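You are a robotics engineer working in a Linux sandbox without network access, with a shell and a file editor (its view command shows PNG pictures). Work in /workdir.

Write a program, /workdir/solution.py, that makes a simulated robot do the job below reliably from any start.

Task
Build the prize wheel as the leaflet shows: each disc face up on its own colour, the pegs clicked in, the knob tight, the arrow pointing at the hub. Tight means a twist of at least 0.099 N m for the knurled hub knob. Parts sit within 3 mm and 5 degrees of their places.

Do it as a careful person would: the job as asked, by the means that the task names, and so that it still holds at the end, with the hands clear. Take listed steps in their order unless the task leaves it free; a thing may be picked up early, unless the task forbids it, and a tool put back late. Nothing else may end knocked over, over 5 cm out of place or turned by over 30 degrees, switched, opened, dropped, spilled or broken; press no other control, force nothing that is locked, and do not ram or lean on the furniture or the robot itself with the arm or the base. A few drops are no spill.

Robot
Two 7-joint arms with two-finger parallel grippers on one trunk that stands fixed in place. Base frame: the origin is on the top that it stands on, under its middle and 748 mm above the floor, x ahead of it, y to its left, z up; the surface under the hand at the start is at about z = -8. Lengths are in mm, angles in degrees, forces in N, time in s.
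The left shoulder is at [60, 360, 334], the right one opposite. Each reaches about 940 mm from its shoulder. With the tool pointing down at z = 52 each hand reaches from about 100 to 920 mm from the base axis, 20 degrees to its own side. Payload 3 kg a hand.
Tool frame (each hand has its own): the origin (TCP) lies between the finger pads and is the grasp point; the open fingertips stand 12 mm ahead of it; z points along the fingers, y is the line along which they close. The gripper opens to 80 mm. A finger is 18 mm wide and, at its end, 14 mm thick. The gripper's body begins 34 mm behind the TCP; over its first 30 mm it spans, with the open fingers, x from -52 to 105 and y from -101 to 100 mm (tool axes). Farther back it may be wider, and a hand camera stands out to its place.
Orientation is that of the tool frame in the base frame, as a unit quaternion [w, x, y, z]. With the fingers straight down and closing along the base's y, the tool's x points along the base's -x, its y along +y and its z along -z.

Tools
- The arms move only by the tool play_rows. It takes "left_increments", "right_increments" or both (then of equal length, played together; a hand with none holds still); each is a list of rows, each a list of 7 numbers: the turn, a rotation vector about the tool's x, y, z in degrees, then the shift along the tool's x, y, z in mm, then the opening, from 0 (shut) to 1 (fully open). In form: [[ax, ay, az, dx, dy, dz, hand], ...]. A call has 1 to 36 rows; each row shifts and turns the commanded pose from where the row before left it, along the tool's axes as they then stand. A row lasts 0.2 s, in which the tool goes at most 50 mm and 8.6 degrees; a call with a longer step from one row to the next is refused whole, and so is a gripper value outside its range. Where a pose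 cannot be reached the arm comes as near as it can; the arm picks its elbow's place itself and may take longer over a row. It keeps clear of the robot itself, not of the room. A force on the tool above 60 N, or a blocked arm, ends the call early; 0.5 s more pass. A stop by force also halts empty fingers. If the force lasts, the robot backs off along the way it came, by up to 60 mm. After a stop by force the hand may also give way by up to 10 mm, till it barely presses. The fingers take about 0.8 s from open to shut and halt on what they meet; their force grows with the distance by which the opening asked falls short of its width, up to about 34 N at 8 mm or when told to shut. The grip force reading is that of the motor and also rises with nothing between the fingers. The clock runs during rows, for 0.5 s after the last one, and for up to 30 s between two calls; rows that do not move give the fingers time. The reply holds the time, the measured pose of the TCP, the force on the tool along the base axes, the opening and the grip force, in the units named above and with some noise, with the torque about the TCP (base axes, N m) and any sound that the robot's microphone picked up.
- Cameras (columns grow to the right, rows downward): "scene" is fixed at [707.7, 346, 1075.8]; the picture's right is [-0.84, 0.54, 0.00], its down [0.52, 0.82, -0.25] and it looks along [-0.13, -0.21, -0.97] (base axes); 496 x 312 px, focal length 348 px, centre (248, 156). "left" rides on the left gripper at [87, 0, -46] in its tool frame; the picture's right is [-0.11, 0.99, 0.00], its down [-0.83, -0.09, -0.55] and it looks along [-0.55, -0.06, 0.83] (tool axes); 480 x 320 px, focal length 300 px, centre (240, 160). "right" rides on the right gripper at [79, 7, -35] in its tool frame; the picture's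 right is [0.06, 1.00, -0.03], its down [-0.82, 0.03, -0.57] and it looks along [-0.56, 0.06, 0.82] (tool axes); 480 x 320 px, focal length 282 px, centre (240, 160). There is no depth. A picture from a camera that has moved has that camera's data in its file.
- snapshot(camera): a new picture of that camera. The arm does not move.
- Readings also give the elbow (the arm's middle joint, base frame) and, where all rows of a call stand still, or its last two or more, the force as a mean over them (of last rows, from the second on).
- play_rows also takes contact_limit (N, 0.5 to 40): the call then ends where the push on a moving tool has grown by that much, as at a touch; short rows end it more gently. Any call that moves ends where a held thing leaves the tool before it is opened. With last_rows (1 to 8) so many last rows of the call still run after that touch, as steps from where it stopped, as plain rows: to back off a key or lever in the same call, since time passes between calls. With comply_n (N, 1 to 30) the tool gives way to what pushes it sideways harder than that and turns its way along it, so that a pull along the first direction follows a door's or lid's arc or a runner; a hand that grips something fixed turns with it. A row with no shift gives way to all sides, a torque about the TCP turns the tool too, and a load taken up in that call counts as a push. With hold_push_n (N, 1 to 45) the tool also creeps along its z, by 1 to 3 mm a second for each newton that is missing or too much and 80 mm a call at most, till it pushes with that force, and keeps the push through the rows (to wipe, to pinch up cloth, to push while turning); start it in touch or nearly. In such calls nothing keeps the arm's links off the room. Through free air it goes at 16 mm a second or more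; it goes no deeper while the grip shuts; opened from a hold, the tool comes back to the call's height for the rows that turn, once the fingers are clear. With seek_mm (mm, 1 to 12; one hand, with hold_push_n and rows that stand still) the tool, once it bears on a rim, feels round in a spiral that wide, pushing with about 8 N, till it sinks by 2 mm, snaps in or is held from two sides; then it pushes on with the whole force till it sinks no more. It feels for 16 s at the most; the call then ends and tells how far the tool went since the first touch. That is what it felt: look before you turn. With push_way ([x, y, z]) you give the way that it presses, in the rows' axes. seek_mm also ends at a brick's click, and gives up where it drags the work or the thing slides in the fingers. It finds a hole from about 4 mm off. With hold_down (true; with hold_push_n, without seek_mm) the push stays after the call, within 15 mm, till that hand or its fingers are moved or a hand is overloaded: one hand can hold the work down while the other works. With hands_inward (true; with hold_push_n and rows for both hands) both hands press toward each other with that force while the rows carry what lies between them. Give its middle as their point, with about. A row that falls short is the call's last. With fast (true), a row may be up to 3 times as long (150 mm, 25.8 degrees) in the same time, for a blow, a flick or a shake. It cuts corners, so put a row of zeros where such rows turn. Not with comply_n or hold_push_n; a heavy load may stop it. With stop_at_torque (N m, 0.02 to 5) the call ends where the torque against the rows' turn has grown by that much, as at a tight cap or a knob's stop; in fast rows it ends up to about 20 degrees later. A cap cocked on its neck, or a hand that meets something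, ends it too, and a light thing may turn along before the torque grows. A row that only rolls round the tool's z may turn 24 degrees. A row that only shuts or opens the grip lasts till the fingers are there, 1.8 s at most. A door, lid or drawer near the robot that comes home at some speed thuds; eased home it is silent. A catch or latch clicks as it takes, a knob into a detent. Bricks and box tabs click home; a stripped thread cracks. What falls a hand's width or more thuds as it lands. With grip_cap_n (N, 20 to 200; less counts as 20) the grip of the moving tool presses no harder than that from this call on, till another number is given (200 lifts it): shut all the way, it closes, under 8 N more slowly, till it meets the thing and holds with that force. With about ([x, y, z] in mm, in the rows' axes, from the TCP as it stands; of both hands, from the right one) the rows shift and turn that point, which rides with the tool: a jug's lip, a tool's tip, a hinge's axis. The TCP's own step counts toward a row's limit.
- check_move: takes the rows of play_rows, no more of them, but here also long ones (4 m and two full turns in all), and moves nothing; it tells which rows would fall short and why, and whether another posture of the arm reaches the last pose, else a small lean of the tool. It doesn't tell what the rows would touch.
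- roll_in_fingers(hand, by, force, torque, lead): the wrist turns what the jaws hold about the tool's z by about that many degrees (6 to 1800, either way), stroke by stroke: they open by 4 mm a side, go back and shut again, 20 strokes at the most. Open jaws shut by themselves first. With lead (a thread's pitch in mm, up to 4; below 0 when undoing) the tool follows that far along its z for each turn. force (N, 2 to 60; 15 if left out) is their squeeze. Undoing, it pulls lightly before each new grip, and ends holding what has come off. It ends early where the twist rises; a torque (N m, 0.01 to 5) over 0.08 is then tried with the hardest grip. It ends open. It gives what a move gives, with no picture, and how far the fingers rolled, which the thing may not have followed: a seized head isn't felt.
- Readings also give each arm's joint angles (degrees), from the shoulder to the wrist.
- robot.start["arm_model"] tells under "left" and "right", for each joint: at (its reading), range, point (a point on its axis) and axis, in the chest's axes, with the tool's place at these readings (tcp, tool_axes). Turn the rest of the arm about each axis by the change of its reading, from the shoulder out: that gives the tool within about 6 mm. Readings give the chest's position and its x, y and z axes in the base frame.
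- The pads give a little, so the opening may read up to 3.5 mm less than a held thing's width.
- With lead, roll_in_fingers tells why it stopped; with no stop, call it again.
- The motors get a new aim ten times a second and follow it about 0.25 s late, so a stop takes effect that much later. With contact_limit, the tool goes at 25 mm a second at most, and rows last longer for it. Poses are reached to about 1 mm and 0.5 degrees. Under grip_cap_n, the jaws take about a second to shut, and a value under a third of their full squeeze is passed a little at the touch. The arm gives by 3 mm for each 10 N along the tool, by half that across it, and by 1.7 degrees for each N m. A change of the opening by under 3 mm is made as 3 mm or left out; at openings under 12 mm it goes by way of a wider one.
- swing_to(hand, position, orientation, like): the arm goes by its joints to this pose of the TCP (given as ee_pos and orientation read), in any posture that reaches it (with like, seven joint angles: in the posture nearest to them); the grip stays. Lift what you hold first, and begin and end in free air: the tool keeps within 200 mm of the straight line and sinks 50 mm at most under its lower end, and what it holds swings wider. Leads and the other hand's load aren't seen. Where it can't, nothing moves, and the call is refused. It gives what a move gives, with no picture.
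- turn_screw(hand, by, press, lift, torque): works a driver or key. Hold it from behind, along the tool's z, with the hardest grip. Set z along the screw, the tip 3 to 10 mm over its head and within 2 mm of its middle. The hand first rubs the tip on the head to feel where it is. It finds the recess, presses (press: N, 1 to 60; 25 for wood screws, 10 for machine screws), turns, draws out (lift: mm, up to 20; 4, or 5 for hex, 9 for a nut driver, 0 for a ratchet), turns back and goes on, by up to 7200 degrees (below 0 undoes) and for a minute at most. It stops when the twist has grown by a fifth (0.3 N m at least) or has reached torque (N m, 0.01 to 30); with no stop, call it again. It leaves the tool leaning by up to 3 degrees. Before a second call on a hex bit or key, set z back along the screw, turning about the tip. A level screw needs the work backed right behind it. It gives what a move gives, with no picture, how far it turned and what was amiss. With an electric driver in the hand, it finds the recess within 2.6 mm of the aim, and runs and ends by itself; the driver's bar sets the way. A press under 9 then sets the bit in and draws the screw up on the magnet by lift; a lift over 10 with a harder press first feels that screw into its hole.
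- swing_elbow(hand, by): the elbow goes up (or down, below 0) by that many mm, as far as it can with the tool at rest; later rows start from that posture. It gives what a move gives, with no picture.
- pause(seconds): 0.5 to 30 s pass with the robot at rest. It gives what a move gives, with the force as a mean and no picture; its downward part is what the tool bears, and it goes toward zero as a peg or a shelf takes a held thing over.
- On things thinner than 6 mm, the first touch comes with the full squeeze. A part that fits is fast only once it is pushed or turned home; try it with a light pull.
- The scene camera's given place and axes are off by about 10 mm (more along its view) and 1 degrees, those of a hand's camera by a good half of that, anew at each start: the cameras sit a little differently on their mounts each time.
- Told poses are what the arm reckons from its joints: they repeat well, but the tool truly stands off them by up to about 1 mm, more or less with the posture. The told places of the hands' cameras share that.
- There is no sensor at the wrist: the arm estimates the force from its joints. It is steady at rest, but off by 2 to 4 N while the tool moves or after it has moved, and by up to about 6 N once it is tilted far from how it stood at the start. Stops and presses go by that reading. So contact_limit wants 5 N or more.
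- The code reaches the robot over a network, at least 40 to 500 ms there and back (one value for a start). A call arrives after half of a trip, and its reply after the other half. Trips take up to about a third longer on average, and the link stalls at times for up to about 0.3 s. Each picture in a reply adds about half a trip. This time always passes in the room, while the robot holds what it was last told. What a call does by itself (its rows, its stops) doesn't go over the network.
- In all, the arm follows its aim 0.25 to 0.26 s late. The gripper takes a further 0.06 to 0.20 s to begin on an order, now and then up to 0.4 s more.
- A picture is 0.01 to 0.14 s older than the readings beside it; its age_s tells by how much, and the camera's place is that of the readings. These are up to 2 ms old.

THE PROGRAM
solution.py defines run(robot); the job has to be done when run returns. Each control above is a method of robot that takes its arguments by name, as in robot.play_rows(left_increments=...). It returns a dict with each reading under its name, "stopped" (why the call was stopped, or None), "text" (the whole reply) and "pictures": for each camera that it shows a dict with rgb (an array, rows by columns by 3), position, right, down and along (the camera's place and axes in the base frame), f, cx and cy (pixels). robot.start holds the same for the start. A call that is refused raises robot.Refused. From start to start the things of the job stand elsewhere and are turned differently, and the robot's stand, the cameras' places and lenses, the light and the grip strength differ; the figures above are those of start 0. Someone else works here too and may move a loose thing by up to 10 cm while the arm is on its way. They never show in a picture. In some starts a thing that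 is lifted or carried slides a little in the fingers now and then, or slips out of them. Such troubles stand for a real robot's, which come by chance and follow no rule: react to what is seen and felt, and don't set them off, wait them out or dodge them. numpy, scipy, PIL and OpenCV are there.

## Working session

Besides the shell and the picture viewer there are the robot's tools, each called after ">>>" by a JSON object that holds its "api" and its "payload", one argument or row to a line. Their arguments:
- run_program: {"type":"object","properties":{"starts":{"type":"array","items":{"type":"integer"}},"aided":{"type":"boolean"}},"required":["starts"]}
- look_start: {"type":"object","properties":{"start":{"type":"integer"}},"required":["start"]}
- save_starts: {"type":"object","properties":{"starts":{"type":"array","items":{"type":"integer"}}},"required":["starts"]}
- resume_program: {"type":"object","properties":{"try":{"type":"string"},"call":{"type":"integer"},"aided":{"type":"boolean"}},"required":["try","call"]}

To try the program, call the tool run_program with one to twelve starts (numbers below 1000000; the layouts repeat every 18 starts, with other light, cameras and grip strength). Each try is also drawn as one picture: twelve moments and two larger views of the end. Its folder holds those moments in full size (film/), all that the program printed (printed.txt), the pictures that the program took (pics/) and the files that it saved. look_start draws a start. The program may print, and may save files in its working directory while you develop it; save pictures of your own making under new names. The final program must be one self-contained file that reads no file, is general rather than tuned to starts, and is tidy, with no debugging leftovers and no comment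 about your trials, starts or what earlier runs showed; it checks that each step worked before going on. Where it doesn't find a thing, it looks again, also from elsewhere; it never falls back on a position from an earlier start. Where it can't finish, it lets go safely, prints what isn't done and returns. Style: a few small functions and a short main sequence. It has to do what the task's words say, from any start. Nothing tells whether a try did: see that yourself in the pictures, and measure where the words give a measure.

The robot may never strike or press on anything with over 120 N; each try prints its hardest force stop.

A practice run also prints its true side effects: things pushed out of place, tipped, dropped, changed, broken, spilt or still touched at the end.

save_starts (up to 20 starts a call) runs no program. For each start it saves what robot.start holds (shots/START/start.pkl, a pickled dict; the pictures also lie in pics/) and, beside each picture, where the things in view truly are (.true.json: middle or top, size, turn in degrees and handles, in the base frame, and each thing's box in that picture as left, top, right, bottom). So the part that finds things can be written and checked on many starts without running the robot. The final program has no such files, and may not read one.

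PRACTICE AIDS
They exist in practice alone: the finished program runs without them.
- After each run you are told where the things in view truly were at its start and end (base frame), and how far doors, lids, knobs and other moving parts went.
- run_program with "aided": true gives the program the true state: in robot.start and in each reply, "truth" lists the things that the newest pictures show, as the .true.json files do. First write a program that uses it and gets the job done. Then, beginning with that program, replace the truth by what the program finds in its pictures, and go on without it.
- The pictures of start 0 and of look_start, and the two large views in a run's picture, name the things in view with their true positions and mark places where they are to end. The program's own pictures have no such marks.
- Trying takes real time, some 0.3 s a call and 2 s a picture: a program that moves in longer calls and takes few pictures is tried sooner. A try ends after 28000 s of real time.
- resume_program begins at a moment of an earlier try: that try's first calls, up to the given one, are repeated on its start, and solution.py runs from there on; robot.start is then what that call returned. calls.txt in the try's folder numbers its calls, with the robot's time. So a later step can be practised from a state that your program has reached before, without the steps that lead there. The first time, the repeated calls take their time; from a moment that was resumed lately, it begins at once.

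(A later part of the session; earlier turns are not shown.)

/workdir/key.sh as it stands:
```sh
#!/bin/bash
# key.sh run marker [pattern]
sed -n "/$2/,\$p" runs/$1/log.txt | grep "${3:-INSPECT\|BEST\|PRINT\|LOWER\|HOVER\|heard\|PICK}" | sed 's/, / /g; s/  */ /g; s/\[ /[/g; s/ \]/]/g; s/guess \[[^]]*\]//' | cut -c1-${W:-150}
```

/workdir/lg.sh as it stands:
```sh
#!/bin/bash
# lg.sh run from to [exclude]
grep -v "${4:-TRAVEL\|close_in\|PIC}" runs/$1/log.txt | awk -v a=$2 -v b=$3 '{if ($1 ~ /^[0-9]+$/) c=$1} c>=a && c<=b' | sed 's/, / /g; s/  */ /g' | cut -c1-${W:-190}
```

```bash
cd /workdir && cat src/e_hand.py src/g_skills.py
```

```text
# ---------------------------------------------------------------- the hands

STILL = np.zeros(6)
FINGERTIP = 12
FINGER = np.array([(x, share * np.interp(z, (-22, -6), (25, 14)), z) for x in np.linspace(-9, 9, 5)
                   for share in np.linspace(0, 1, 4) for z in (-34, -22, -14, -6, 2, 7, FINGERTIP)])


def raised(pose, by, up=Z):
    return shift(by * up) @ pose


def difference(pose, other):
    """How far apart two poses are, a degree counting as two millimetres."""
    return np.linalg.norm((pose - other)[:3] * [81, 81, 81, 1])


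def likeness(pose, other):
    """How much two poses of the tool are the same, above all in where the fingers stand."""
    fingers_apart = np.linalg.norm((pose - other)[:3, 3]) + 30 * np.linalg.norm(np.cross(pose[:3, 1], other[:3, 1]))
    return 2 * np.exp(-fingers_apart / 15) + np.exp(-difference(pose, other) / 25)


def box(low, high, gap):
    return np.array(list(itertools.product(*(np.linspace(a, b, int((b - a) / gap) + 2) for a, b in zip(low, high)))))


def rows_through(poses, stride, spin):
    rows = []
    for start, end in zip(poses, poses[1:]):
        angles, offset = turn_of(inverse(start) @ end), (end - start)[:3, 3]
        count = int(np.ceil(max(np.linalg.norm(offset) / stride, np.linalg.norm(angles) / spin) - 1e-4))
        rows += [np.r_[angles, offset @ (start @ turn(angles * k / count))[:3, :3]] / count for k in range(count)]
    return rows


class Hand:
    """An arm with its gripper and camera. held is the thing in its fingers, in the tool's frame."""

    def __init__(self, robot, side):
        self.robot, self.side, self.sign = robot, side, 1 if side == "left" else -1
        self.opening, self.held, self.heard, self.lens = 80, None, "", Lens()
        self.read(robot.start)
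        self.mount = inverse(self.pose) @ camera_pose(robot.start["pictures"][side])
        self.joints = Joints(robot.start["arm_model"][side], shift(robot.start["chest position"]))

    def read(self, reply):
        self.pose = shift(reply[self.side + "_ee_pos"])
        self.pose[:3, :3] = Rotation.from_quat(np.roll(reply[self.side + "_orientation"], -1)).as_matrix()
        self.angles, self.force = np.array(reply[self.side + "_joint angles"]), np.array(reply[self.side + "_ft_force"])
        self.width = reply[self.side + "_gripper_width"]

    def call(self, control, **arguments):
        try:
            reply = getattr(self.robot, control)(**arguments)
        except self.robot.Refused as refusal:
            raise Mishap(str(refusal)) from None
        self.read(reply)
        self.heard += reply.get("heard") or ""
        return reply

    def play(self, rows=(), **options):
        rows = rows or [STILL]
        for first in range(0, len(rows), 36):
            increments = [[*map(float, row), self.opening / 80] for row in rows[first:first + 36]]
            reply = self.call("play_rows", **{self.side + "_increments": increments}, **options)
            if self.held and (self.width < 3 or "left the tool" in (reply["stopped"] or "")):
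                held = self.held
                self.open(0)
                self.held = held if self.width > 3 else None
                raise Slip(f"the {held.part.name} slipped {'in' if self.held else 'out of'} the fingers")
            if reply["stopped"]:
                break
        return reply

    @property
    def span(self):
        return self.width if self.held else self.opening

    def load(self):
        return [self.held.skin] if self.held else []

    def fingers(self, width):
        return [(FINGER + Y * width / 2) * [1, sign, 1] for sign in (1, -1)]

    def body(self):
        camera = (self.mount @ self.lens.error)[:3, 3]
        return np.vstack([box((-21, -101, -90), (21, 101, -34), 22), box((-52, -17, -80), (-20, 17, -44), 20),
                          box(camera - (11, 25, 35), camera + (25, 25, -2), 20), box((-50, -50, -280), (50, 50, -110), 60)])

    def posture(self, goal):
        """The joint angles in which the arm best reaches the goal, or None."""
        seeds = [(-20 * self.sign, 10, 0, 120, 0, 50, wrist) for wrist in (-140, 40)]
        found = [angles for angles in (self.joints.solve(goal, seed) for seed in seeds) if angles is not None]
        return min(found, key=self.joints.strain, default=None)

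    def unwind(self, height):
        """Rise to the height and bring the elbow back up."""
        pose = raised(self.pose, max(0, height - self.pose[2, 3]))
        angles = self.posture(pose)
        if angles is not None:
            self.move(pose, stride=50)
            with contextlib.suppress(Mishap):
                self.call("swing_to", hand=self.side, position=pose[:3, 3].tolist(), like=angles.tolist(),
                          orientation=np.roll(Rotation.from_matrix(pose[:3, :3]).as_quat(), 1).tolist())

    def path(self, goal):
        """Poses on the straight line to the goal that turn the way in which the joints can follow."""
        angles = self.posture(goal)
        expect(angles is not None, "a place is out of reach")
        count = int(max(np.linalg.norm((goal - self.pose)[:3, 3]) / 55, abs(angles - self.angles).max() / 15))
        poses = []
        for share in np.linspace(0, 1, count + 2)[1:-1]:
            poses.append(self.joints.forward(self.angles + share * (angles - self.angles))[0])
            poses[-1][:3, 3] = (self.pose + share * (goal - self.pose))[:3, 3]
        return [self.pose, *poses, goal]

    def fly(self, path, heights):
        """Rise, follow the path no lower than the heights, and come down to its end."""
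        above = [raised(pose, max(0, height - pose[2, 3])) for pose, height in zip(path, ndimage.maximum_filter1d(heights, 3))]
        legs = [path[0], above[0]], above, [above[-1], path[-1]]
        reply = self.play([row for leg in legs for row in rows_through(leg, 65, 22) + [STILL]] + [STILL], fast=True)
        expect(difference(self.pose, path[-1]) < 20, reply["stopped"] or "the arm fell short")

    def move(self, *poses, stride=25):
        self.play(rows_through([self.pose, *poses], stride, 8))

    def close_in(self, goal, up=Z):
        """Come down to the goal in short steps, each making up for most of what the last one missed."""
        self.move(raised(goal, 10.5, up), raised(goal, 8, up))
        for gap in 4, 0:
            miss = (goal - self.pose)[:3, 3] + gap * up
            aim = shift(.7 * miss + .3 * (miss @ up) * up) @ self.pose
            self.move(raised(aim, 2.5, up), aim)

    def short_of(self, goal, up=Z):
        return (self.pose - goal)[:3, 3] @ up

    def feel_to(self, goal, up=Z):
        """Go straight down as far as the goal, or until something is touched."""
        self.play(rows_through([self.pose, raised(self.pose, -self.short_of(goal, up), up)], 2.5, 3), contact_limit=6)

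    def ease_off(self, way=-Z):
        for _ in range(5):
            if self.force[2] > 7:
                self.move(raised(self.pose, .33 * self.force[2], -way))

    def seek(self, reach):
        self.play([STILL] * 7, hold_push_n=10, push_way=(-self.pose[2, :3]).tolist(), seek_mm=reach)
        self.ease_off()

    def click(self):
        """Press on until a snap is heard or the hand sinks too far; the push leans to the shoulder, as the arm gives outward."""
        way, start = unit(at_height((self.joints.points[1] - self.pose[:3, 3])[:2] / 3000, -1)), self.pose
        for _ in range(14):
            if "snap" not in self.heard and self.force[2] < 47 and self.short_of(start) > -9:
                self.move(raised(self.pose, 3, way))
        self.ease_off(way)

    def open(self, width):
        self.opening, self.held = float(min(width, 80)), None
        self.play()

    def grip(self, thing):
        opening = self.opening
        self.open(0)
        if self.width < .73 * thing.size * min(thing.part.width, np.ptp(thing.part.skin[:, 2])):
            self.open(opening)
            raise Mishap(f"the fingers shut without the {thing.part.name}")
        held = thing.after(inverse(self.pose))
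        self.held = held.flipped() if held.tilt < 55 else held
        self.held.pose[1, 3] = 0

    def snap(self):
        """A view past the fingers and what they hold, and the same view of the held thing in the tool's frame."""
        picture = self.robot.snapshot(camera=self.side)["pictures"][self.side]
        fingers = self.fingers(self.width)
        return (View(picture, camera_pose(picture), self.lens, [moved(self.pose, cloud) for cloud in fingers + self.load()]),
                View(picture, self.mount, self.lens, fingers))

    def viewpoint(self, target, distance, yaw, slant, roll):
        """The tool's pose in which its camera looks at the target."""
        camera = shift(target) @ turn(Z * yaw) @ turn(-Y * slant) @ shift(0, 0, distance) @ DOWN @ turn((90 + roll) * Z)
        return camera @ inverse(self.mount @ self.lens.error)


# ---------------------------------------------------------------- taking and placing

ABREAST = 9 + 3 + FINGERTIP  # how near one hand's grasp point may come to the other's, from the side


def lying_grip(thing, along, yaw):
    """The tool's pose over a lying thing; with no yaw, its head points away from the hand's camera."""
    axis = thing.pose[:3, 2]
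    side = unit(np.cross(Z, axis))
    pose = shift(thing.middle)
    pose[:3, :3] = np.c_[axis, side, np.cross(axis, side)]
    return pose @ shift(along, 0, 7.8) @ turn(Z * yaw) @ DOWN


def grips_on(thing):
    """The ways to take the thing, each as the tool's pose, the opening and a cost."""
    width = thing.size * thing.part.width
    if not thing.lying:
        upright = thing.flipped() if thing.tilt > 90 else thing
        return [(upright.frame(grip), width + room, 3 * grip[2, 2] + abs(grip[0, 3]) / 20 - room / 12)
                for grip in thing.part.grips for room in (14, 6)]
    if thing.part not in RODS:
        by_rim = [(lying_grip(thing, 0, yaw) @ shift(-side * 10, 0, 5.5) @ turn(side * 45 * Y), width + room, -room / 12)
                  for side in (-1, 1) for yaw in (0, 180) for room in (14, 6)]
        return by_rim + [(lying_grip(thing, 0, yaw), 2 * thing.part.middle[2] + 12, 4) for yaw in (90, 270)]
    ready = [(lying_grip(thing, 17 * thing.size - ABREAST, 0), width + room, 1 - room / 10) for room in (10, 4)]
    across = [(lying_grip(thing, along, yaw), width + 5, 2.5) for along in range(-9, 16, 3) for yaw in (0, 180)]
    askew = [(lying_grip(thing, 0, yaw) @ shift(aside * X), abs(polar(thing.size, yaw)) @ [12, 32] + 6, 3.2 + abs(aside) / 20)
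             for yaw in range(0, 360, 10) for aside in range(-8, 9, 4)]
    return ready + across + askew * (thing.part is PEG)


def best_grip(bench, hand, thing, aim=None):
    """The best way to take the thing; with an aim, one that also lets the hand put it into that pose."""
    poses, openings, costs = zip(*grips_on(thing))
    later = [] if aim is None else [aim @ inverse(thing.pose) @ pose for pose in poses]
    strains = [min(9, reach_cost(hand, pose) + bench.crowding(hand, pose, openings[0])) for pose in later]
    index = bench.choose(hand, poses, np.add(costs, strains or 0), openings)
    return poses[index], openings[index]


def grasp(hand, thing, grip, depth, up=Z):
    hand.close_in(raised(grip, depth, up), up)
    hand.feel_to(grip, up)
    expect(hand.short_of(grip, up) < 3, f"the fingers met something beside the {thing.part.name}")
    hand.grip(thing)
    hand.move(raised(hand.pose, 24, up), stride=8)


def pick(bench, thing, views, aim=None):
    """Pick the thing up with the hand that has just looked at it."""
    hand = bench.busy
    grip, hand.opening = best_grip(bench, hand, thing, aim)
    expect(bench.crowding(hand, grip, hand.opening) < 25, f"the hand has no room to take the {thing.part.name}")
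    up = Z if thing.lying else thing.pose[:3, 2] * np.sign(thing.pose[2, 2])
    depth = (thing.skin @ up).max() - (moved(grip, FINGER) @ up).min() + 3
    bench.loose.append(thing)
    bench.travel(hand, raised(grip, depth + 35, up))
    bench.loose.remove(thing)
    view = hand.snap()[0]
    seen = fit(thing, views + [view, view], FLAT if thing.part.rests[1:] or thing.lying else FLAT[:2])
    share = .5 / (1 + 2 * len(bench.troubles))  # on a second go it may be partly hidden from here
    expect(support(seen, [view]) > share * support(thing, views), f"the {thing.part.name} is no longer where it was")
    grasp(hand, seen, seen.pose @ inverse(thing.pose) @ grip, depth, up)


def holder(bench):
    return next((hand for hand in bench.hands if hand.held), None)


def let_go(hand, rise=30):
    hand.open(hand.width + 9)
    hand.move(raised(hand.pose, rise))


def leave(bench, hand):
    """Let go of the held thing where it is, to take it anew."""
    bench.loose.append(replace(hand.held.after(hand.pose), score=1))
    let_go(hand)


def free_spot(bench, near, radius):
    """A level spot with so much room on it, and with room for the gripper above it."""
    patch = at_height(np.vstack([polar(r, np.arange(0, 360, 20)) for r in np.arange(10, radius + 25, 12)]), 0)
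    room = np.vstack([patch + 4 * Z, at_height(polar(125, np.arange(0, 360, 10)), 25)])
    spots = [spot for xy in itertools.product(range(420, 641, 20), range(-360, 461, 20)) for spot in bench.levels(xy)]
    return min(spots, key=lambda spot: np.linalg.norm(spot - near) / 300
               + np.sum(bench.gaps(spot + room) < 3) + np.sum(bench.gaps(spot + patch - 4 * Z) > 0))


def lay_down(bench, hand):
    """Set the held thing down nearby, turned so that it is easily taken again."""
    held = hand.held
    spot = free_spot(bench, hand.pose[:3, 3], held.part.radius)
    resting_grip = shift(0, 0, hand.load()[0][:, 2].max()) @ DOWN if held.lying else inverse(held.frame(inverse(held.part.rests[0])))
    poses = [shift(spot) @ pose @ resting_grip for pose in spun(15)]
    later = [min(bench.crowding(hand, grip, opening) + grip[0, 0] for grip, opening, _ in grips_on(held.after(pose))[:2])
             if held.lying else -2 * (pose @ held.pose)[0, 2] for pose in poses]
    goal = poses[bench.choose(hand, poses, 2 * np.array(later))]
    bench.travel(hand, raised(goal, 30))
    hand.feel_to(raised(goal, -15))
    leave(bench, hand)


def hand_over(bench, giver, tilt, spot):
    """The giver tilts the thing's top toward the other hand, which takes it from there."""
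    taker, sign, held = bench.other(giver), giver.sign, giver.held
    reach = ABREAST + held.middle[0] if held.part in RODS else held.part.grips[0][2, 3] - held.part.middle[2]
    offers = [shift(spot[0], spot[1] * sign, bench.table + spot[2] + more) @ turn(-tilt * sign * X) @ turn(-90 * sign * Z) @ DOWN
              for more in (0, 25, 55)]
    bench.travel(giver, offers[bench.choose(giver, offers, np.arange(3))], alone=False)
    meeting = giver.pose @ shift(held.middle) @ turn(2 * tilt * Y) @ turn(-90 * sign * Z) @ shift(-reach * Z)
    up, taker.opening = -meeting[:3, 2], giver.width + 15
    bench.travel(taker, raised(meeting, 65, up), alone=False)
    taker.close_in(raised(meeting, np.ptp(held.part.skin[:, 2]) / 2 - reach + 17, up), up)
    taker.feel_to(meeting, up)
    taker.grip(replace(held, pose=taker.pose @ shift(0, 0, reach + taker.short_of(meeting, up)) @ DOWN
                       @ shift(-held.size * held.part.middle), face_down=False))
    giver.open(giver.width + 15)
    taker.move(raised(taker.pose, 65, up))
    giver.move(giver.pose @ shift(-30 * Z))
    return taker


def first_to_move(bench, thing):
    """The thing itself or, where the fingers have no room round it, the neighbour that hems it in."""
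    near = [other for other in bench.loose if other.distance(thing.skin).min() < 18 and other.score > other.part.sure]
    if not near or bench.crowding(bench.busy, *best_grip(bench, bench.busy, thing)) < 4:
        return thing
    bench.loose[bench.loose.index(near[0])] = thing
    return near[0]


def take(bench, part, count=1, aim=None):
    """Gives the hand that holds one of the part, the right way up and from above."""
    for _ in range(5):
        if not holder(bench):
            thing, views = bench.find(part, count)
            first = first_to_move(bench, thing)
            pick(bench, first, views, aim if first is thing else None)
        hand = holder(bench)
        held = hand.held
        if held.part is part and part in RODS and held.lying:
            if held.pose[0, 2] < -.99 and held.middle[0] < -4:
                return hand_over(bench, hand, 45, (500, 300, 115))
        elif held.part is part and abs(held.local(np.zeros(3))[0]) < 15:
            if held.tilt > 170 and held.face_down:
                return hand_over(bench, hand, 90, (520, 130, 220))
            if not held.face_down:
                return hand
        lay_down(bench, hand)
    raise Mishap(f"the {part.name} cannot be taken from above")


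def hover(bench, hand, base, seats, height):
    """Carry the held thing over its seat on the base and look at both; gives the tool's pose in which it would sit."""
    goals = [base.frame(seat) @ inverse(hand.held.pose) for seat in seats]
    index = bench.choose(hand, goals)
    bench.travel(hand, raised(goals[index], height))
    view, own = hand.snap()
    if hand.held.part is ARROW:
        hand.held = best_fit(hand.held.twisted(range(-15, 16, 5)), [own], (1, .5, 1, 0, 0, 6))
    elif hand.held.part is POST:
        hand.held = fit(hand.held, [own], (1, 1))
    if base.part is not POST and hand.held.part is not WHEEL:
        base = fit(base, [view], (2, 2, 0, 0, 0, 2 * (base.part is WHEEL)))
        expect(support(base, [view]) > .6 * base.part.sure, f"the {base.part.name} is no longer where it was")
    return base.frame(seats[index]) @ inverse(hand.held.pose)


def lower(hand, goal, entry):
    """Come down on the goal from above its entry; gives by how much the tool stops above it."""
    hand.close_in(raised(goal, entry + 3))
    hand.feel_to(raised(goal, -6))
    return hand.short_of(goal)


def seat(hand, goal, entry, play):
    """Lower the held thing into its seat, feeling for it where it lands on the rim, and let go."""
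    lower(hand, goal, entry)
    for reach in 2, 4:
        if hand.short_of(goal) > play:
            hand.feel_to(goal)
        if hand.short_of(goal) > play:
            hand.seek(reach)
    expect(abs(hand.short_of(goal)) < play, f"the {hand.held.part.name} did not go home")
    let_go(hand, 35)


def sits(thing, views):
    """Whether the views show the thing where it ought to be."""
    seen = fit(thing, views, (2, 2, 2))
    return np.linalg.norm(seen.place - thing.place) < 3 and certainty(seen, views) > .8 * thing.part.sure
```

```bash
cd /workdir && W=190 ./lg.sh 033_start56 558 604 'PIC'; echo; W=190 ./key.sh 033_start58 'FAULT unclicked' 'PRINT\|PICK\|BEST'
```

```text
 558 1221.7 l hand_over.move 2 [500.1 322.3 131.0] F [-2.8 0.3 -2.2] w 25.1 q [ 73 146 11 34 -113] 
 559 1225.6 r travel.fly 15 [585.5 -70.4 90.5] F [0.5 -3.2 -1.3] w 10.5 q [ 2 116 -2 34 -96] 
 559 1225.6 TRAVEL miss 0.6
 560 1225.6 HOVER goal [585.1 -70.2 66.8] x [ 0.6 -0.8 -0. ] crowd 16.7 held [ 0.1 0. 16.1] peg [585.6 -70.5 74.4] tilt 0 ERR [-0.4 -0.5 -0.6] true tilt 0 rim pe
 561 1227.4 r close_in.move 2 [585.6 -70.1 88.3] F [1.4 -2.5 -3.1] w 10.5 q [ 2 116 -2 34 -96] 
 562 1228.7 r close_in.move 2 [585.6 -70.3 83.8] F [-0.2 -2.8 -0.9] w 10.5 q [ 2 116 -2 34 -96] 
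 563 1229.9 r close_in.move 2 [584.6 -70.7 79.7] F [-0.4 -2.2 -2.0] w 10.5 q [ 2 116 -2 33 -96] 
 564 1232.0 r lower.feel_to 8 [585.7 -70.0 71.2] F [-0.1 -1.6 -0.2] w 10.5 q [ 2 116 -2 32 -96] {'stopped': 'TOUCH'}
 564 1232.0 LOWER 4.4 off [0.6 0.2]
 565 1233.0 r click.move 1 [584.9 -70.7 70.3] F [1.0 -1.7 3.7] w 10.5 q [ 2 116 -2 32 -96] 
 566 1234.1 r click.move 1 [584.9 -70.7 69.9] F [0.5 -1.6 8.2] w 10.5 q [ 2 116 -2 32 -96] 
 567 1235.1 r click.move 1 [584.4 -70.7 69.1] F [-0.1 -0.9 11.2] w 10.5 q [ 2 116 -2 31 -96] 
 568 1236.2 r click.move 1 [584.7 -70.5 68.2] F [-1.2 -2.0 16.3] w 10.5 q [ 2 116 -2 31 -96] 
 569 1237.2 r click.move 1 [584.9 -70.0 67.0] F [-0.1 -2.2 19.2] w 10.5 q [ 2 116 -2 31 -96] 
 570 1238.3 r ease_off.move 1 [584.1 -70.5 66.1] F [0.6 -1.4 6.9] w 10.5 q [ 2 116 -2 31 -96] 
 571 1239.9 r let_go.open 1 [583.7 -70.9 66.1] F [-0.4 -1.7 -1.3] w 19.5 q [ 2 116 -2 31 -96] 
 572 1241.2 r let_go.move 2 [583.0 -71.7 102.8] F [0.5 -3.4 -1.5] w 19.5 q [ 2 117 -2 35 -96] 
 572 1241.2 FAULT unclicked 
 572 1241.2 PRINT Mishap: left unclicked on purpose
 573 1242.4 r recover.move 2 [583.0 -71.2 132.7] F [-0.3 -2.1 -1.3] w 19.5 q [ 3 117 -2 38 -96] 
 573 1242.4 ===== pegs_are_in
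 574 1243.8 l unwind.move 2 [499.8 322.6 194.5] F [-2.2 1.0 -2.4] w 25.1 q [ 88 146 13 41 -109] 
 575 1247.5 l travel.unwind 0 [499.9 322.2 194.9] F [-2.7 1.1 -2.9] w 25.1 q [ 6 142 53 60 -137] 
 576 1250.9 l travel.fly 12 [480.0 529.8 239.4] F [-1.0 0.5 -1.8] w 25.1 q [ 4 143 1 45 -23] 
 576 1250.9 TRAVEL miss 0.8
 577 1255.3 r travel.fly 17 [512.3 28.2 219.6] F [0.0 -2.9 -2.2] w 19.5 q [-16 112 21 56 82] 
 577 1255.3 TRAVEL miss 1.2
 579 1258.8 r travel.fly 10 [538.9 -48.4 215.7] F [-0.2 -2.3 -1.5] w 19.5 q [-10 107 16 70 -6] 
 579 1258.8 TRAVEL miss 1.0
 580 1258.8 VIEW_WHEEL wheel [530.6 4.7 33.5] tilt 0 ERR [ 0.6 -0.3 1.4] true tilt 0 six-co yaw 155.4 sup 0.64
 580 1258.8 TAKE_STOCK {'disc': [5 3 4 0 1 2] 'peg': [1]}
 581 1263.1 r travel.fly 11 [565.0 -51.6 161.3] F [0.4 -3.6 -3.1] w 19.5 q [-24 114 10 49 79] 
 581 1263.1 TRAVEL miss 0.4
 583 1266.8 r travel.fly 11 [572.0 -95.9 161.1] F [-0.8 -1.9 -1.2] w 19.5 q [ -8 125 -3 34 -26] 
 583 1266.8 TRAVEL miss 1.1
 584 1266.8 BEST_GRIP [583.5 -70.4 64.8] x [-0.2 -1. -0. ] open 26 crowd 6.0 z [ 0. 0. -1.]
 585 1270.4 r travel.fly 6 [584.3 -70.6 117.5] F [-1.6 -2.9 -1.9] w 25.4 q [ -2 117 2 37 -53] 
 585 1270.4 TRAVEL miss 1.0
 587 1272.2 r close_in.move 2 [582.9 -70.2 91.0] F [-1.7 -1.8 -1.0] w 25.4 q [ -2 117 2 34 -53] 
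 588 1273.4 r close_in.move 2 [583.5 -69.8 87.0] F [-1.8 -2.8 -0.4] w 25.4 q [ -2 116 2 34 -53] 
 589 1274.6 r close_in.move 2 [583.5 -70.4 82.1] F [-2.5 -2.8 -0.7] w 25.4 q [ -2 116 2 33 -53] 
 590 1276.9 r grasp.feel_to 7 [583.5 -70.2 64.6] F [-0.4 -2.5 -0.8] w 25.4 q [ -2 116 2 31 -53] 
 591 1278.2 r grip.open 1 [583.6 -70.2 64.8] F [-0.4 -2.5 -0.5] w 10.8 q [ -2 116 2 31 -53] 
 592 1279.6 r grasp.move 3 [582.4 -69.3 88.0] F [-2.4 2.0 -9.2] w 10.8 q [ -2 117 2 34 -52] 
 593 1281.9 r travel.fly 7 [586.2 -73.6 89.2] F [1.6 -4.7 -6.7] w 10.8 q [ -2 116 1 34 -52] 
 593 1281.9 TRAVEL miss 3.6
 594 1281.9 PRINT Mishap: the wheel is no longer where it was
 595 1283.7 r recover.move 2 [585.0 -73.0 118.3] F [-1.5 -2.0 -9.7] w 10.8 q [ -2 117 1 37 -52] 
 596 1288.1 r travel.fly 10 [602.5 -215.7 76.1] F [-3.6 4.7 10.2] w 10.5 q [-17 124 18 29 2] 
 596 1288.1 TRAVEL miss 10.8
 597 1289.5 r lay_down.feel_to 22 [604.0 -215.5 78.7] F [-2.2 1.0 0.1] w 10.5 q [-17 124 18 29 2] {'stopped': 'TOUCH'}
 598 1291.1 r let_go.open 1 [604.4 -215.3 78.5] F [-2.1 -0.4 -1.5] w 19.5 q [-17 124 18 30 2] 
 599 1292.4 r let_go.move 2 [603.0 -216.3 105.5] F [-1.1 -2.7 -2.7] w 19.5 q [-18 125 16 32 3] 
 599 1292.4 ===== pegs_are_in
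 600 1298.2 r travel.fly 23 [456.5 42.3 202.9] F [-0.4 -3.7 -0.9] w 19.5 q [ -2 135 -73 17 -120] 
 600 1298.2 TRAVEL miss 1.8
 602 1301.9 r travel.fly 11 [489.4 -13.8 216.7] F [-1.6 -2.9 -1.6] w 19.5 q [ -8 128 -37 43 -26] 
 602 1301.9 TRAVEL miss 1.2
 603 1301.9 PRINT Mishap: the wheel is not to be seen on its stand
 604 1305.1 r recover.move 2 [477.8 -7.0 244.3] F [-0.9 -2.4 0.1] w 19.5 q [ -7 128 -35 47 -28] 
 604 1305.1 ===== pegs_are_in

 530 1191.4 PRINT Mishap: left unclicked on purpose
 539 1206.7 BEST_GRIP [627.9 -37.9 67.6] x [-1. -0. -0.] open 26 crowd 0.2 z [0. 0. -1.]
 547 1220.2 PICK held [-0.1 0. 13.5] [69. -166.1 0.1]
 549 1222.7 PRINT Mishap: the wheel is no longer where it was
 558 1242.9 PRINT Mishap: the wheel is not to be seen on its stand
 563 1252.8 PRINT Mishap: the wheel is not to be seen on its stand
 582 1305.2 BEST_GRIP [566.6 258.1 21.4] x [-0.9 0.4 -0.] open 22 crowd 0.3 z [0. -0. -1.]
 590 1318.5 PICK held [-6.9 0. 8.9] [-0.1 -90. 0.1]
 602 1341.5 PRINT Mishap: the wheel is no longer where it was
 610 1359.5 PRINT Mishap: the wheel is not to be seen on its stand
 619 1382.7 PRINT Mishap: the wheel is not to be seen on its stand
 624 1392.6 PRINT Mishap: the wheel is not to be seen on its stand
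 625 1396.0 PRINT Not done: peg disc post arrow disc peg
 626 1398.9 PRINT end 1398.9 calls 626 pics 169
```

```bash
cd /workdir && cat src/f_bench.py
```

```text
# ---------------------------------------------------------------- the bench

FLAT, FREE = (3, 3, 0, 0, 0, 8), (3, 3, 3, 10, 10, 8)
COLUMN = np.outer(range(-15, 50, 5), Z)
FRONT_RIGHT = (630, -330), (610, -180), (630, -40)
BACK_RIGHT = (420, -330), (440, -170), (450, 0)
FRONT_LEFT = (640, 180), (600, 310), (640, 450)
BACK_LEFT = (430, 220), (370, 350), (420, 470)


def leaflet_gaps(points):
    """The leaflet leans just in front of the trunk; how far the points are above its room, and how far beside it."""
    return points[:, 2] - np.interp(points[:, 0], (170, 330), (260, -30)), abs(points[:, 1] - 45) - 250


def reach_cost(hand, pose):
    """The strain on the joints, and how much the wrist would crowd the leaflet's top edge."""
    angles = hand.posture(pose)
    if angles is None:
        return np.inf
    wrist = hand.joints.forward(angles)[1][5]
    return hand.joints.strain(angles) + max(0, 140 - np.linalg.norm(wrist - np.clip(wrist, (0, -200, 0), (170, 290, 260)))) / 5


class Bench:
    """The hands and what is known of the things: fixtures by their names, and the parts that still lie about."""

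    def __init__(self, robot):
        self.hands = self.left, self.right = Hand(robot, "left"), Hand(robot, "right")
        self.robot, self.size, self.table, self.scene_error = robot, 1, 0, None
        self.fixed, self.loose, self.filled, self.tight = {}, [], {DISC: [], PEG: []}, False
        self.busy, self.doubt, self.hues = self.right, None, None
        self.chosen, self.failed, self.troubles, self.missed = [], [], [], set()

    def other(self, hand):
        return self.left if hand is self.right else self.right

    def hand_at(self, place):
        return self.left if place[1] > 60 and self.hues is not None else self.right

    def things(self):
        return [*self.fixed.values(), *self.loose]

    def move_stand(self, spindle_xy, yaw=0):
        change = shift(spindle_xy, 0) @ turn(Z * yaw) @ shift(-self.fixed["spindle"].place[:2], 0)
        self.fixed = {name: thing if thing.part is BOARD else thing.after(change) for name, thing in self.fixed.items()}

    def gaps(self, points):
        """How far each point is from the nearest thing."""
        gaps = np.minimum(points[:, 2] - self.table, np.maximum(*leaflet_gaps(points)))
        for thing in self.things():
            near = np.linalg.norm(points - thing.place, axis=1) < thing.part.radius + 30
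            if near.any():
                gaps[near] = np.minimum(gaps[near], thing.distance(points[near]))
        return gaps

    def crowding(self, hand, pose, span):
        """By how many millimetres the hand would lack room."""
        fingers, body = (self.gaps(moved(pose, cloud)) for cloud in (np.vstack(hand.fingers(span)), hand.body()))
        return 2 * max(0, 2 - fingers.min()) + max(0, 6 - body.min()) + np.exp(-abs(fingers) / 5).mean() + np.exp(-abs(body) / 20).max()

    def choose(self, hand, poses, costs=0, spans=None):
        """The index of the pose that is in easy reach, has room, takes little turning and hasn't failed before."""
        costs = costs + np.array([(difference(pose, hand.pose) + difference(pose, shift(pose[:3, 3]) @ DOWN)) / 2500
                                  + sum(likeness(pose, other) for other in self.failed) for pose in poses])
        best, lowest = None, np.inf
        for index in np.argsort(costs):
            pose, cost = poses[index], costs[index]
            if cost < lowest:
                cost += self.crowding(hand, pose, spans[index] if spans else hand.span)
            for height in 0, 60:
                if cost < lowest:
                    cost += reach_cost(hand, raised(pose, height)) / 2
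            if cost < lowest:
                best, lowest = index, cost - .05
        expect(best is not None, "a place is out of reach")
        self.chosen.append(poses[best])
        return best

    def headroom(self, points):
        """How far the points stand above everything that is near them."""
        above, beside = leaflet_gaps(points)
        tops = np.maximum(self.table + 35, (points[:, 2] - above) * (beside < 0))
        for thing in self.things() + [piece for base in self.things() for piece in base.load]:
            for prism in thing.part.prisms:
                near = prism.outline.distance(thing.local(at_height(points[:, :2], thing.place[2]))[:, :2]) < 35
                near &= np.linalg.norm((points - thing.place)[:, :2], axis=1) < thing.part.radius + 35
                tops[near] = np.maximum(tops[near], thing.at(prism.skin())[:, 2].max())
        return (points[:, 2] - tops).min()

    def travel(self, hand, goal, alone=True):
        other = self.other(hand)
        if alone and other.sign * (other.pose - goal)[1, 3] < 380:
            self.park(other)
        if abs(hand.angles[2]) > 30 and goal[2, 3] > self.table + 160:
            hand.unwind(self.table + 200)
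        path = hand.path(goal)
        cloud = np.vstack([*hand.fingers(hand.span), hand.body(), *hand.load()])
        self.busy = hand
        hand.fly(path, [pose[2, 3] + 12 - self.headroom(moved(pose, cloud)) for pose in path])

    def park(self, hand):
        pose = shift(480, hand.sign * 470 + 60, 240) @ DOWN
        if difference(hand.pose, pose) > 20:
            self.travel(hand, pose, alone=False)

    def look(self, hand, target, distance, slant, yaw=0):
        """A view of the target, from as near to the given direction as the hand can get."""
        changes = np.array(list(itertools.product((0, 50, 100), range(-180, 180, 20), range(-80, 81, 40))))
        poses = [hand.viewpoint(target, distance + farther, yaw + aside, slant, roll) for farther, aside, roll in changes]
        self.travel(hand, poses[self.choose(hand, poses, abs(changes) @ [.03, .03, .004])])
        return hand.snap()[0]

    def look_round(self, hand, target, distance=185):
        """Two slanted views, from a side on which no fixture hides the target."""
        def hidden(yaws):
            return sum(np.sum(thing.distance(target + at_height(polar(-26, yaws), 7)) < 2) for thing in self.fixed.values())

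        sides = [np.array([-55, 55]) + yaw for yaw in sorted(range(-120, 121, 30), key=abs)]
        return [self.look(hand, target, distance, 38, yaw) for yaw in min(sides, key=hidden)]

    def bases(self):
        return [thing for thing in self.things() if thing.part in (STAND, WHEEL)]

    def levels(self, xy):
        return [np.r_[xy, self.table + height * self.size] for height in (0, 12.2)]

    def guesses(self, part, xy, reach):
        """How the part may rest near this spot; only one that went missing may have fallen, or be on the stand or the wheel."""
        levels = self.levels(xy)
        if part not in self.missed:
            return resting(part, self.size, levels)
        for base in self.bases():
            outside = base.part.prisms[0].outline.distance(base.local(levels[0])[:2])
            tops = (0, 13) if base.part is WHEEL and self.filled[DISC] else (0,)
            if outside < reach + 1:
                levels = levels * bool(outside > -reach - 3) + [np.r_[xy, base.place[2] + top] for top in tops]
        return resting(part, self.size, levels, part.falls)

    def is_loose(self, thing):
        """Whether a find rests on something, and is neither a picture in the leaflet nor a piece of what is built."""
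        return ((thing.skin[:, 2].min() < self.table + 15 or self.gaps(thing.skin).min() < 5)
                and np.max(leaflet_gaps(thing.middle[None])) > -10
                and all(base.distance(thing.middle + COLUMN[3:]).min() > 1 for base in self.bases()))

    def is_new(self, thing, views):
        """Whether a find is a loose thing, and neither a known one over again nor an empty ring."""
        twins = [other for other in self.loose if other.part is thing.part]
        if thing.part is DISC and emblem(thing, views) < EMBLEM:
            twins += [self.fixed["wheel"].fitting(DISC, seat) for seat in SEATS[DISC]]
        return self.is_loose(thing) and all(twin.distance(thing.middle + COLUMN).min() > 1 for twin in twins)

    def distrust(self, thing):
        """How often, after a first time, something went wrong at the thing's place."""
        return max(0, sum(np.linalg.norm(spot - thing.middle[:2]) < 25 for spot in self.troubles) - 1)

    def scan(self, spots, parts):
        """Look down on the spots and note the parts round them; gives the views."""
        views = [self.look(self.hand_at(spot), (*spot, self.table), 275, 5) for spot in spots]
        low, high = np.min(spots, 0) - 90, np.max(spots, 0) + 90
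        grid = list(itertools.product(*(np.linspace(a, b, int((b - a) / 88) + 2) for a, b in zip(low, high))))
        for part in parts:
            self.loose = [thing for thing in self.loose
                          if thing.part is not part or (thing.place[:2] < low).any() or (thing.place[:2] > high).any()]
            guesses = [guess for xy in grid for guess in self.guesses(part, xy, 45)]
            for score, thing in hunt(guesses, views, 45, 4.5 if part in (WHEEL, ARROW) else 2.5, FREE if part is WHEEL else FLAT, 40):
                if score > .75 * part.sure and self.is_new(thing, views):
                    self.loose.append(replace(thing, hue=disc_hue(thing, views), score=score))
        return views

    def find_board(self, name, views, guesses, reach):
        for _, guess in search(guesses, views, reach, 4)[:1]:
            self.fixed[name] = fit(guess, views, (3, 3, 0, 0, 0, 2))

    def level_or_leaning(self, level, views):
        def merit(thing):
            return support(thing, views) / (1 + np.clip(-self.gaps(thing.skin).min() - 1, 0, 5) / 10)

        if level.part is KNOB:
            return knob_as_it_lies(level, views)
        guesses = [level.tipped(angles).after(shift(0, 0, height)) for height in (-5, 0, 5)
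                   for angle in (12, 24, 36) for angles in polar(angle, np.arange(0, 360, 720 / angle))]
        starts = [level] + [guess for _, guess in search(guesses, views, 8, 2)[:8]]
        leaning = max((fit(start, views, FREE) for start in starts), key=merit)
        differs = abs(np.sort(leaning.skin[:, 2]) - np.sort(level.skin[:, 2])).max() > 3.5
        return leaning if differs and merit(leaning) > 1.1 * merit(level) else level

    def inspect(self, guess, views):
        """How the part truly lies, or None if it isn't there."""
        guesses = self.guesses(guess.part, guess.middle[:2], 0)
        found = [self.level_or_leaning(level, views) for tilt in (0, 90, 180)
                 for _, level in hunt([thing for thing in guesses if abs(thing.tilt - tilt) < 45], views, 20, 2, FLAT, 6)[:1]]
        scores = [(certainty(thing, views) + knurling(thing, views)) / 3 if thing.part is KNOB else certainty(thing, views)
                  for thing in found] * np.array([self.is_loose(thing) for thing in found])
        if max(scores, default=0) < guess.part.sure:
            return None
        thing = found[np.argmax(scores)]
        return replace(thing, hue=disc_hue(thing, views), score=guess.score, face_down=is_face_down(thing, views))

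    def find(self, part, count=1):
        """Look until so many of the part are known; gives one, seen closely, and those views. What fell on the wheel comes first."""
        here = np.clip(self.fixed["stand"].place[:2] if self.doubt is None else self.doubt, (400, -400), (660, 500))
        zones = [FRONT_RIGHT, BACK_RIGHT] + [FRONT_LEFT, BACK_LEFT] * (self.hues is not None)
        zones = sorted(zones, key=lambda zone: -np.linalg.norm(zone[1] - here)) + [here + polar(45, np.array([0, 120, 240]))]
        while True:
            known = [thing for thing in self.loose if thing.part is part]
            if self.doubt is not None or zones and sum(not self.distrust(thing) for thing in known) < count:
                self.doubt = None
                self.missed.add(part)
                self.scan(zones.pop(), [part])
                continue
            expect(known, f"no {part.name} is to be seen")
            guess = max(known, key=lambda thing: thing.score * (1 + (thing.place[2] > self.table + 33 and thing.score > 1.1 * part.sure))
                        - .1 * self.distrust(thing))
            views = self.look_round(self.hand_at(guess.place), guess.middle, 240 if part is WHEEL else 185)
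            self.loose.remove(guess)
            self.loose = [other for other in self.loose if other.score > 1.3 * other.part.sure
                          or np.linalg.norm(other.middle - guess.middle) > 70 or certainty(other, views) > .75 * other.part.sure]
            thing = self.inspect(guess, views)
            if thing:
                return thing, views
```

```bash
cd /workdir && for s in 49 51 57; do echo == $s; W=170 ./key.sh 033_start$s 'FAULT cocked' 'INSPECT\|PRINT\|PICK\|BEST\|roll\|SCAN\|FOUND' | head -32; done
```

```text
== 49
 156 349.0 PRINT Mishap: the knob does not get tight
 169 372.9 SCAN 
 174 388.1 INSPECT  0.34 -> knob [413. 194.1 18.6] tilt 23 c 0.27
 174 388.1 BEST_GRIP [411.2 199.4 31.6] x [-0.4 -0.9 0.3] open 45 crowd 0.3 z [0.1 -0.4 -0.9]
 176 394.5 PRINT Mishap: the knob is no longer where it was
 189 419.5 SCAN 
 193 430.3 INSPECT  0.26 -> None 
 197 440.3 INSPECT  0.22 -> None 
 201 448.2 INSPECT  0.22 -> None 
 207 457.8 SCAN 
 211 470.1 INSPECT  0.29 -> None 
 215 480.5 INSPECT  0.27 -> None 
 219 491.0 INSPECT  0.22 -> None 
 223 498.9 INSPECT  0.22 -> None 
 227 509.0 INSPECT  0.21 -> None 
 233 518.2 SCAN 
 238 533.9 INSPECT  0.34 -> None 
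 244 543.4 SCAN 
 249 559.8 INSPECT  0.24 -> None 
 254 572.5 INSPECT  0.22 -> None 
 258 580.0 INSPECT  0.22 -> None 
 262 588.3 INSPECT  0.21 -> None 
 268 597.3 SCAN 
 272 608.9 INSPECT  0.22 -> None 
 272 608.9 PRINT Mishap: no knob is to be seen
 285 633.0 SCAN 
 290 647.9 INSPECT  0.25 -> None 
 295 659.6 INSPECT  0.25 -> None 
 301 669.9 SCAN 
 307 685.3 SCAN 
 312 701.8 INSPECT  0.30 -> None 
 320 717.2 SCAN 
== 51
 154 309.1 PRINT Mishap: the knob does not get tight
 171 336.4 SCAN 
 175 347.9 INSPECT  0.30 -> None 
 181 355.1 SCAN 
 186 368.0 INSPECT  0.33 -> None 
 190 374.8 INSPECT  0.25 -> None 
 195 385.3 INSPECT  0.21 -> None 
 204 400.4 SCAN 
 208 411.5 INSPECT  0.21 -> None 
 212 418.8 INSPECT  0.21 -> None 
 219 431.1 SCAN 
 226 446.1 SCAN 
 230 456.3 INSPECT  0.34 -> None 
 234 463.4 INSPECT  0.26 -> None 
 238 472.3 INSPECT  0.21 -> None 
 242 482.1 INSPECT  0.21 -> None 
 242 482.1 PRINT Mishap: no knob is to be seen
 257 507.9 SCAN 
 262 522.1 INSPECT  0.44 -> None 
 269 536.0 INSPECT  0.26 -> None 
 273 545.2 INSPECT  0.25 -> None 
 279 553.0 SCAN 
 283 564.1 INSPECT  0.24 -> None 
 289 573.5 SCAN 
 293 585.3 INSPECT  0.33 -> None 
 297 593.2 INSPECT  0.27 -> None 
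 301 602.0 INSPECT  0.24 -> None 
 305 611.5 INSPECT  0.22 -> None 
 309 618.4 INSPECT  0.21 -> None 
 316 629.7 SCAN 
 320 641.4 INSPECT  0.21 -> None 
 326 651.1 SCAN 
== 57
 155 310.4 PRINT Mishap: the knob does not get tight
 167 331.4 SCAN 
 171 342.7 INSPECT  0.20 -> None 
 177 350.1 SCAN 
 181 361.3 INSPECT  0.23 -> None 
 185 368.0 INSPECT  0.22 -> None 
 191 377.5 SCAN 
 195 388.2 INSPECT  0.30 -> None 
 199 396.4 INSPECT  0.29 -> None 
 203 406.0 INSPECT  0.24 -> None 
 207 414.9 INSPECT  0.23 -> None 
 214 426.5 SCAN 
 218 438.4 INSPECT  0.21 -> None 
 224 446.7 SCAN 
 224 446.7 PRINT Mishap: no knob is to be seen
 235 472.4 SCAN 
 239 481.7 INSPECT  0.27 -> None 
 246 494.6 INSPECT  0.21 -> None 
 253 507.2 SCAN 
 259 520.9 SCAN 
 263 532.7 INSPECT  0.21 -> None 
 267 540.2 INSPECT  0.21 -> None 
 273 549.7 SCAN 
 277 561.9 INSPECT  0.21 -> None 
 281 569.3 INSPECT  0.21 -> None 
 287 577.3 SCAN 
 291 588.3 INSPECT  0.36 -> None 
 295 596.6 INSPECT  0.25 -> None 
 299 605.1 INSPECT  0.24 -> None 
 303 614.2 INSPECT  0.23 -> None 
 307 623.3 INSPECT  0.21 -> None 
 311 633.1 INSPECT  0.21 -> None 
```

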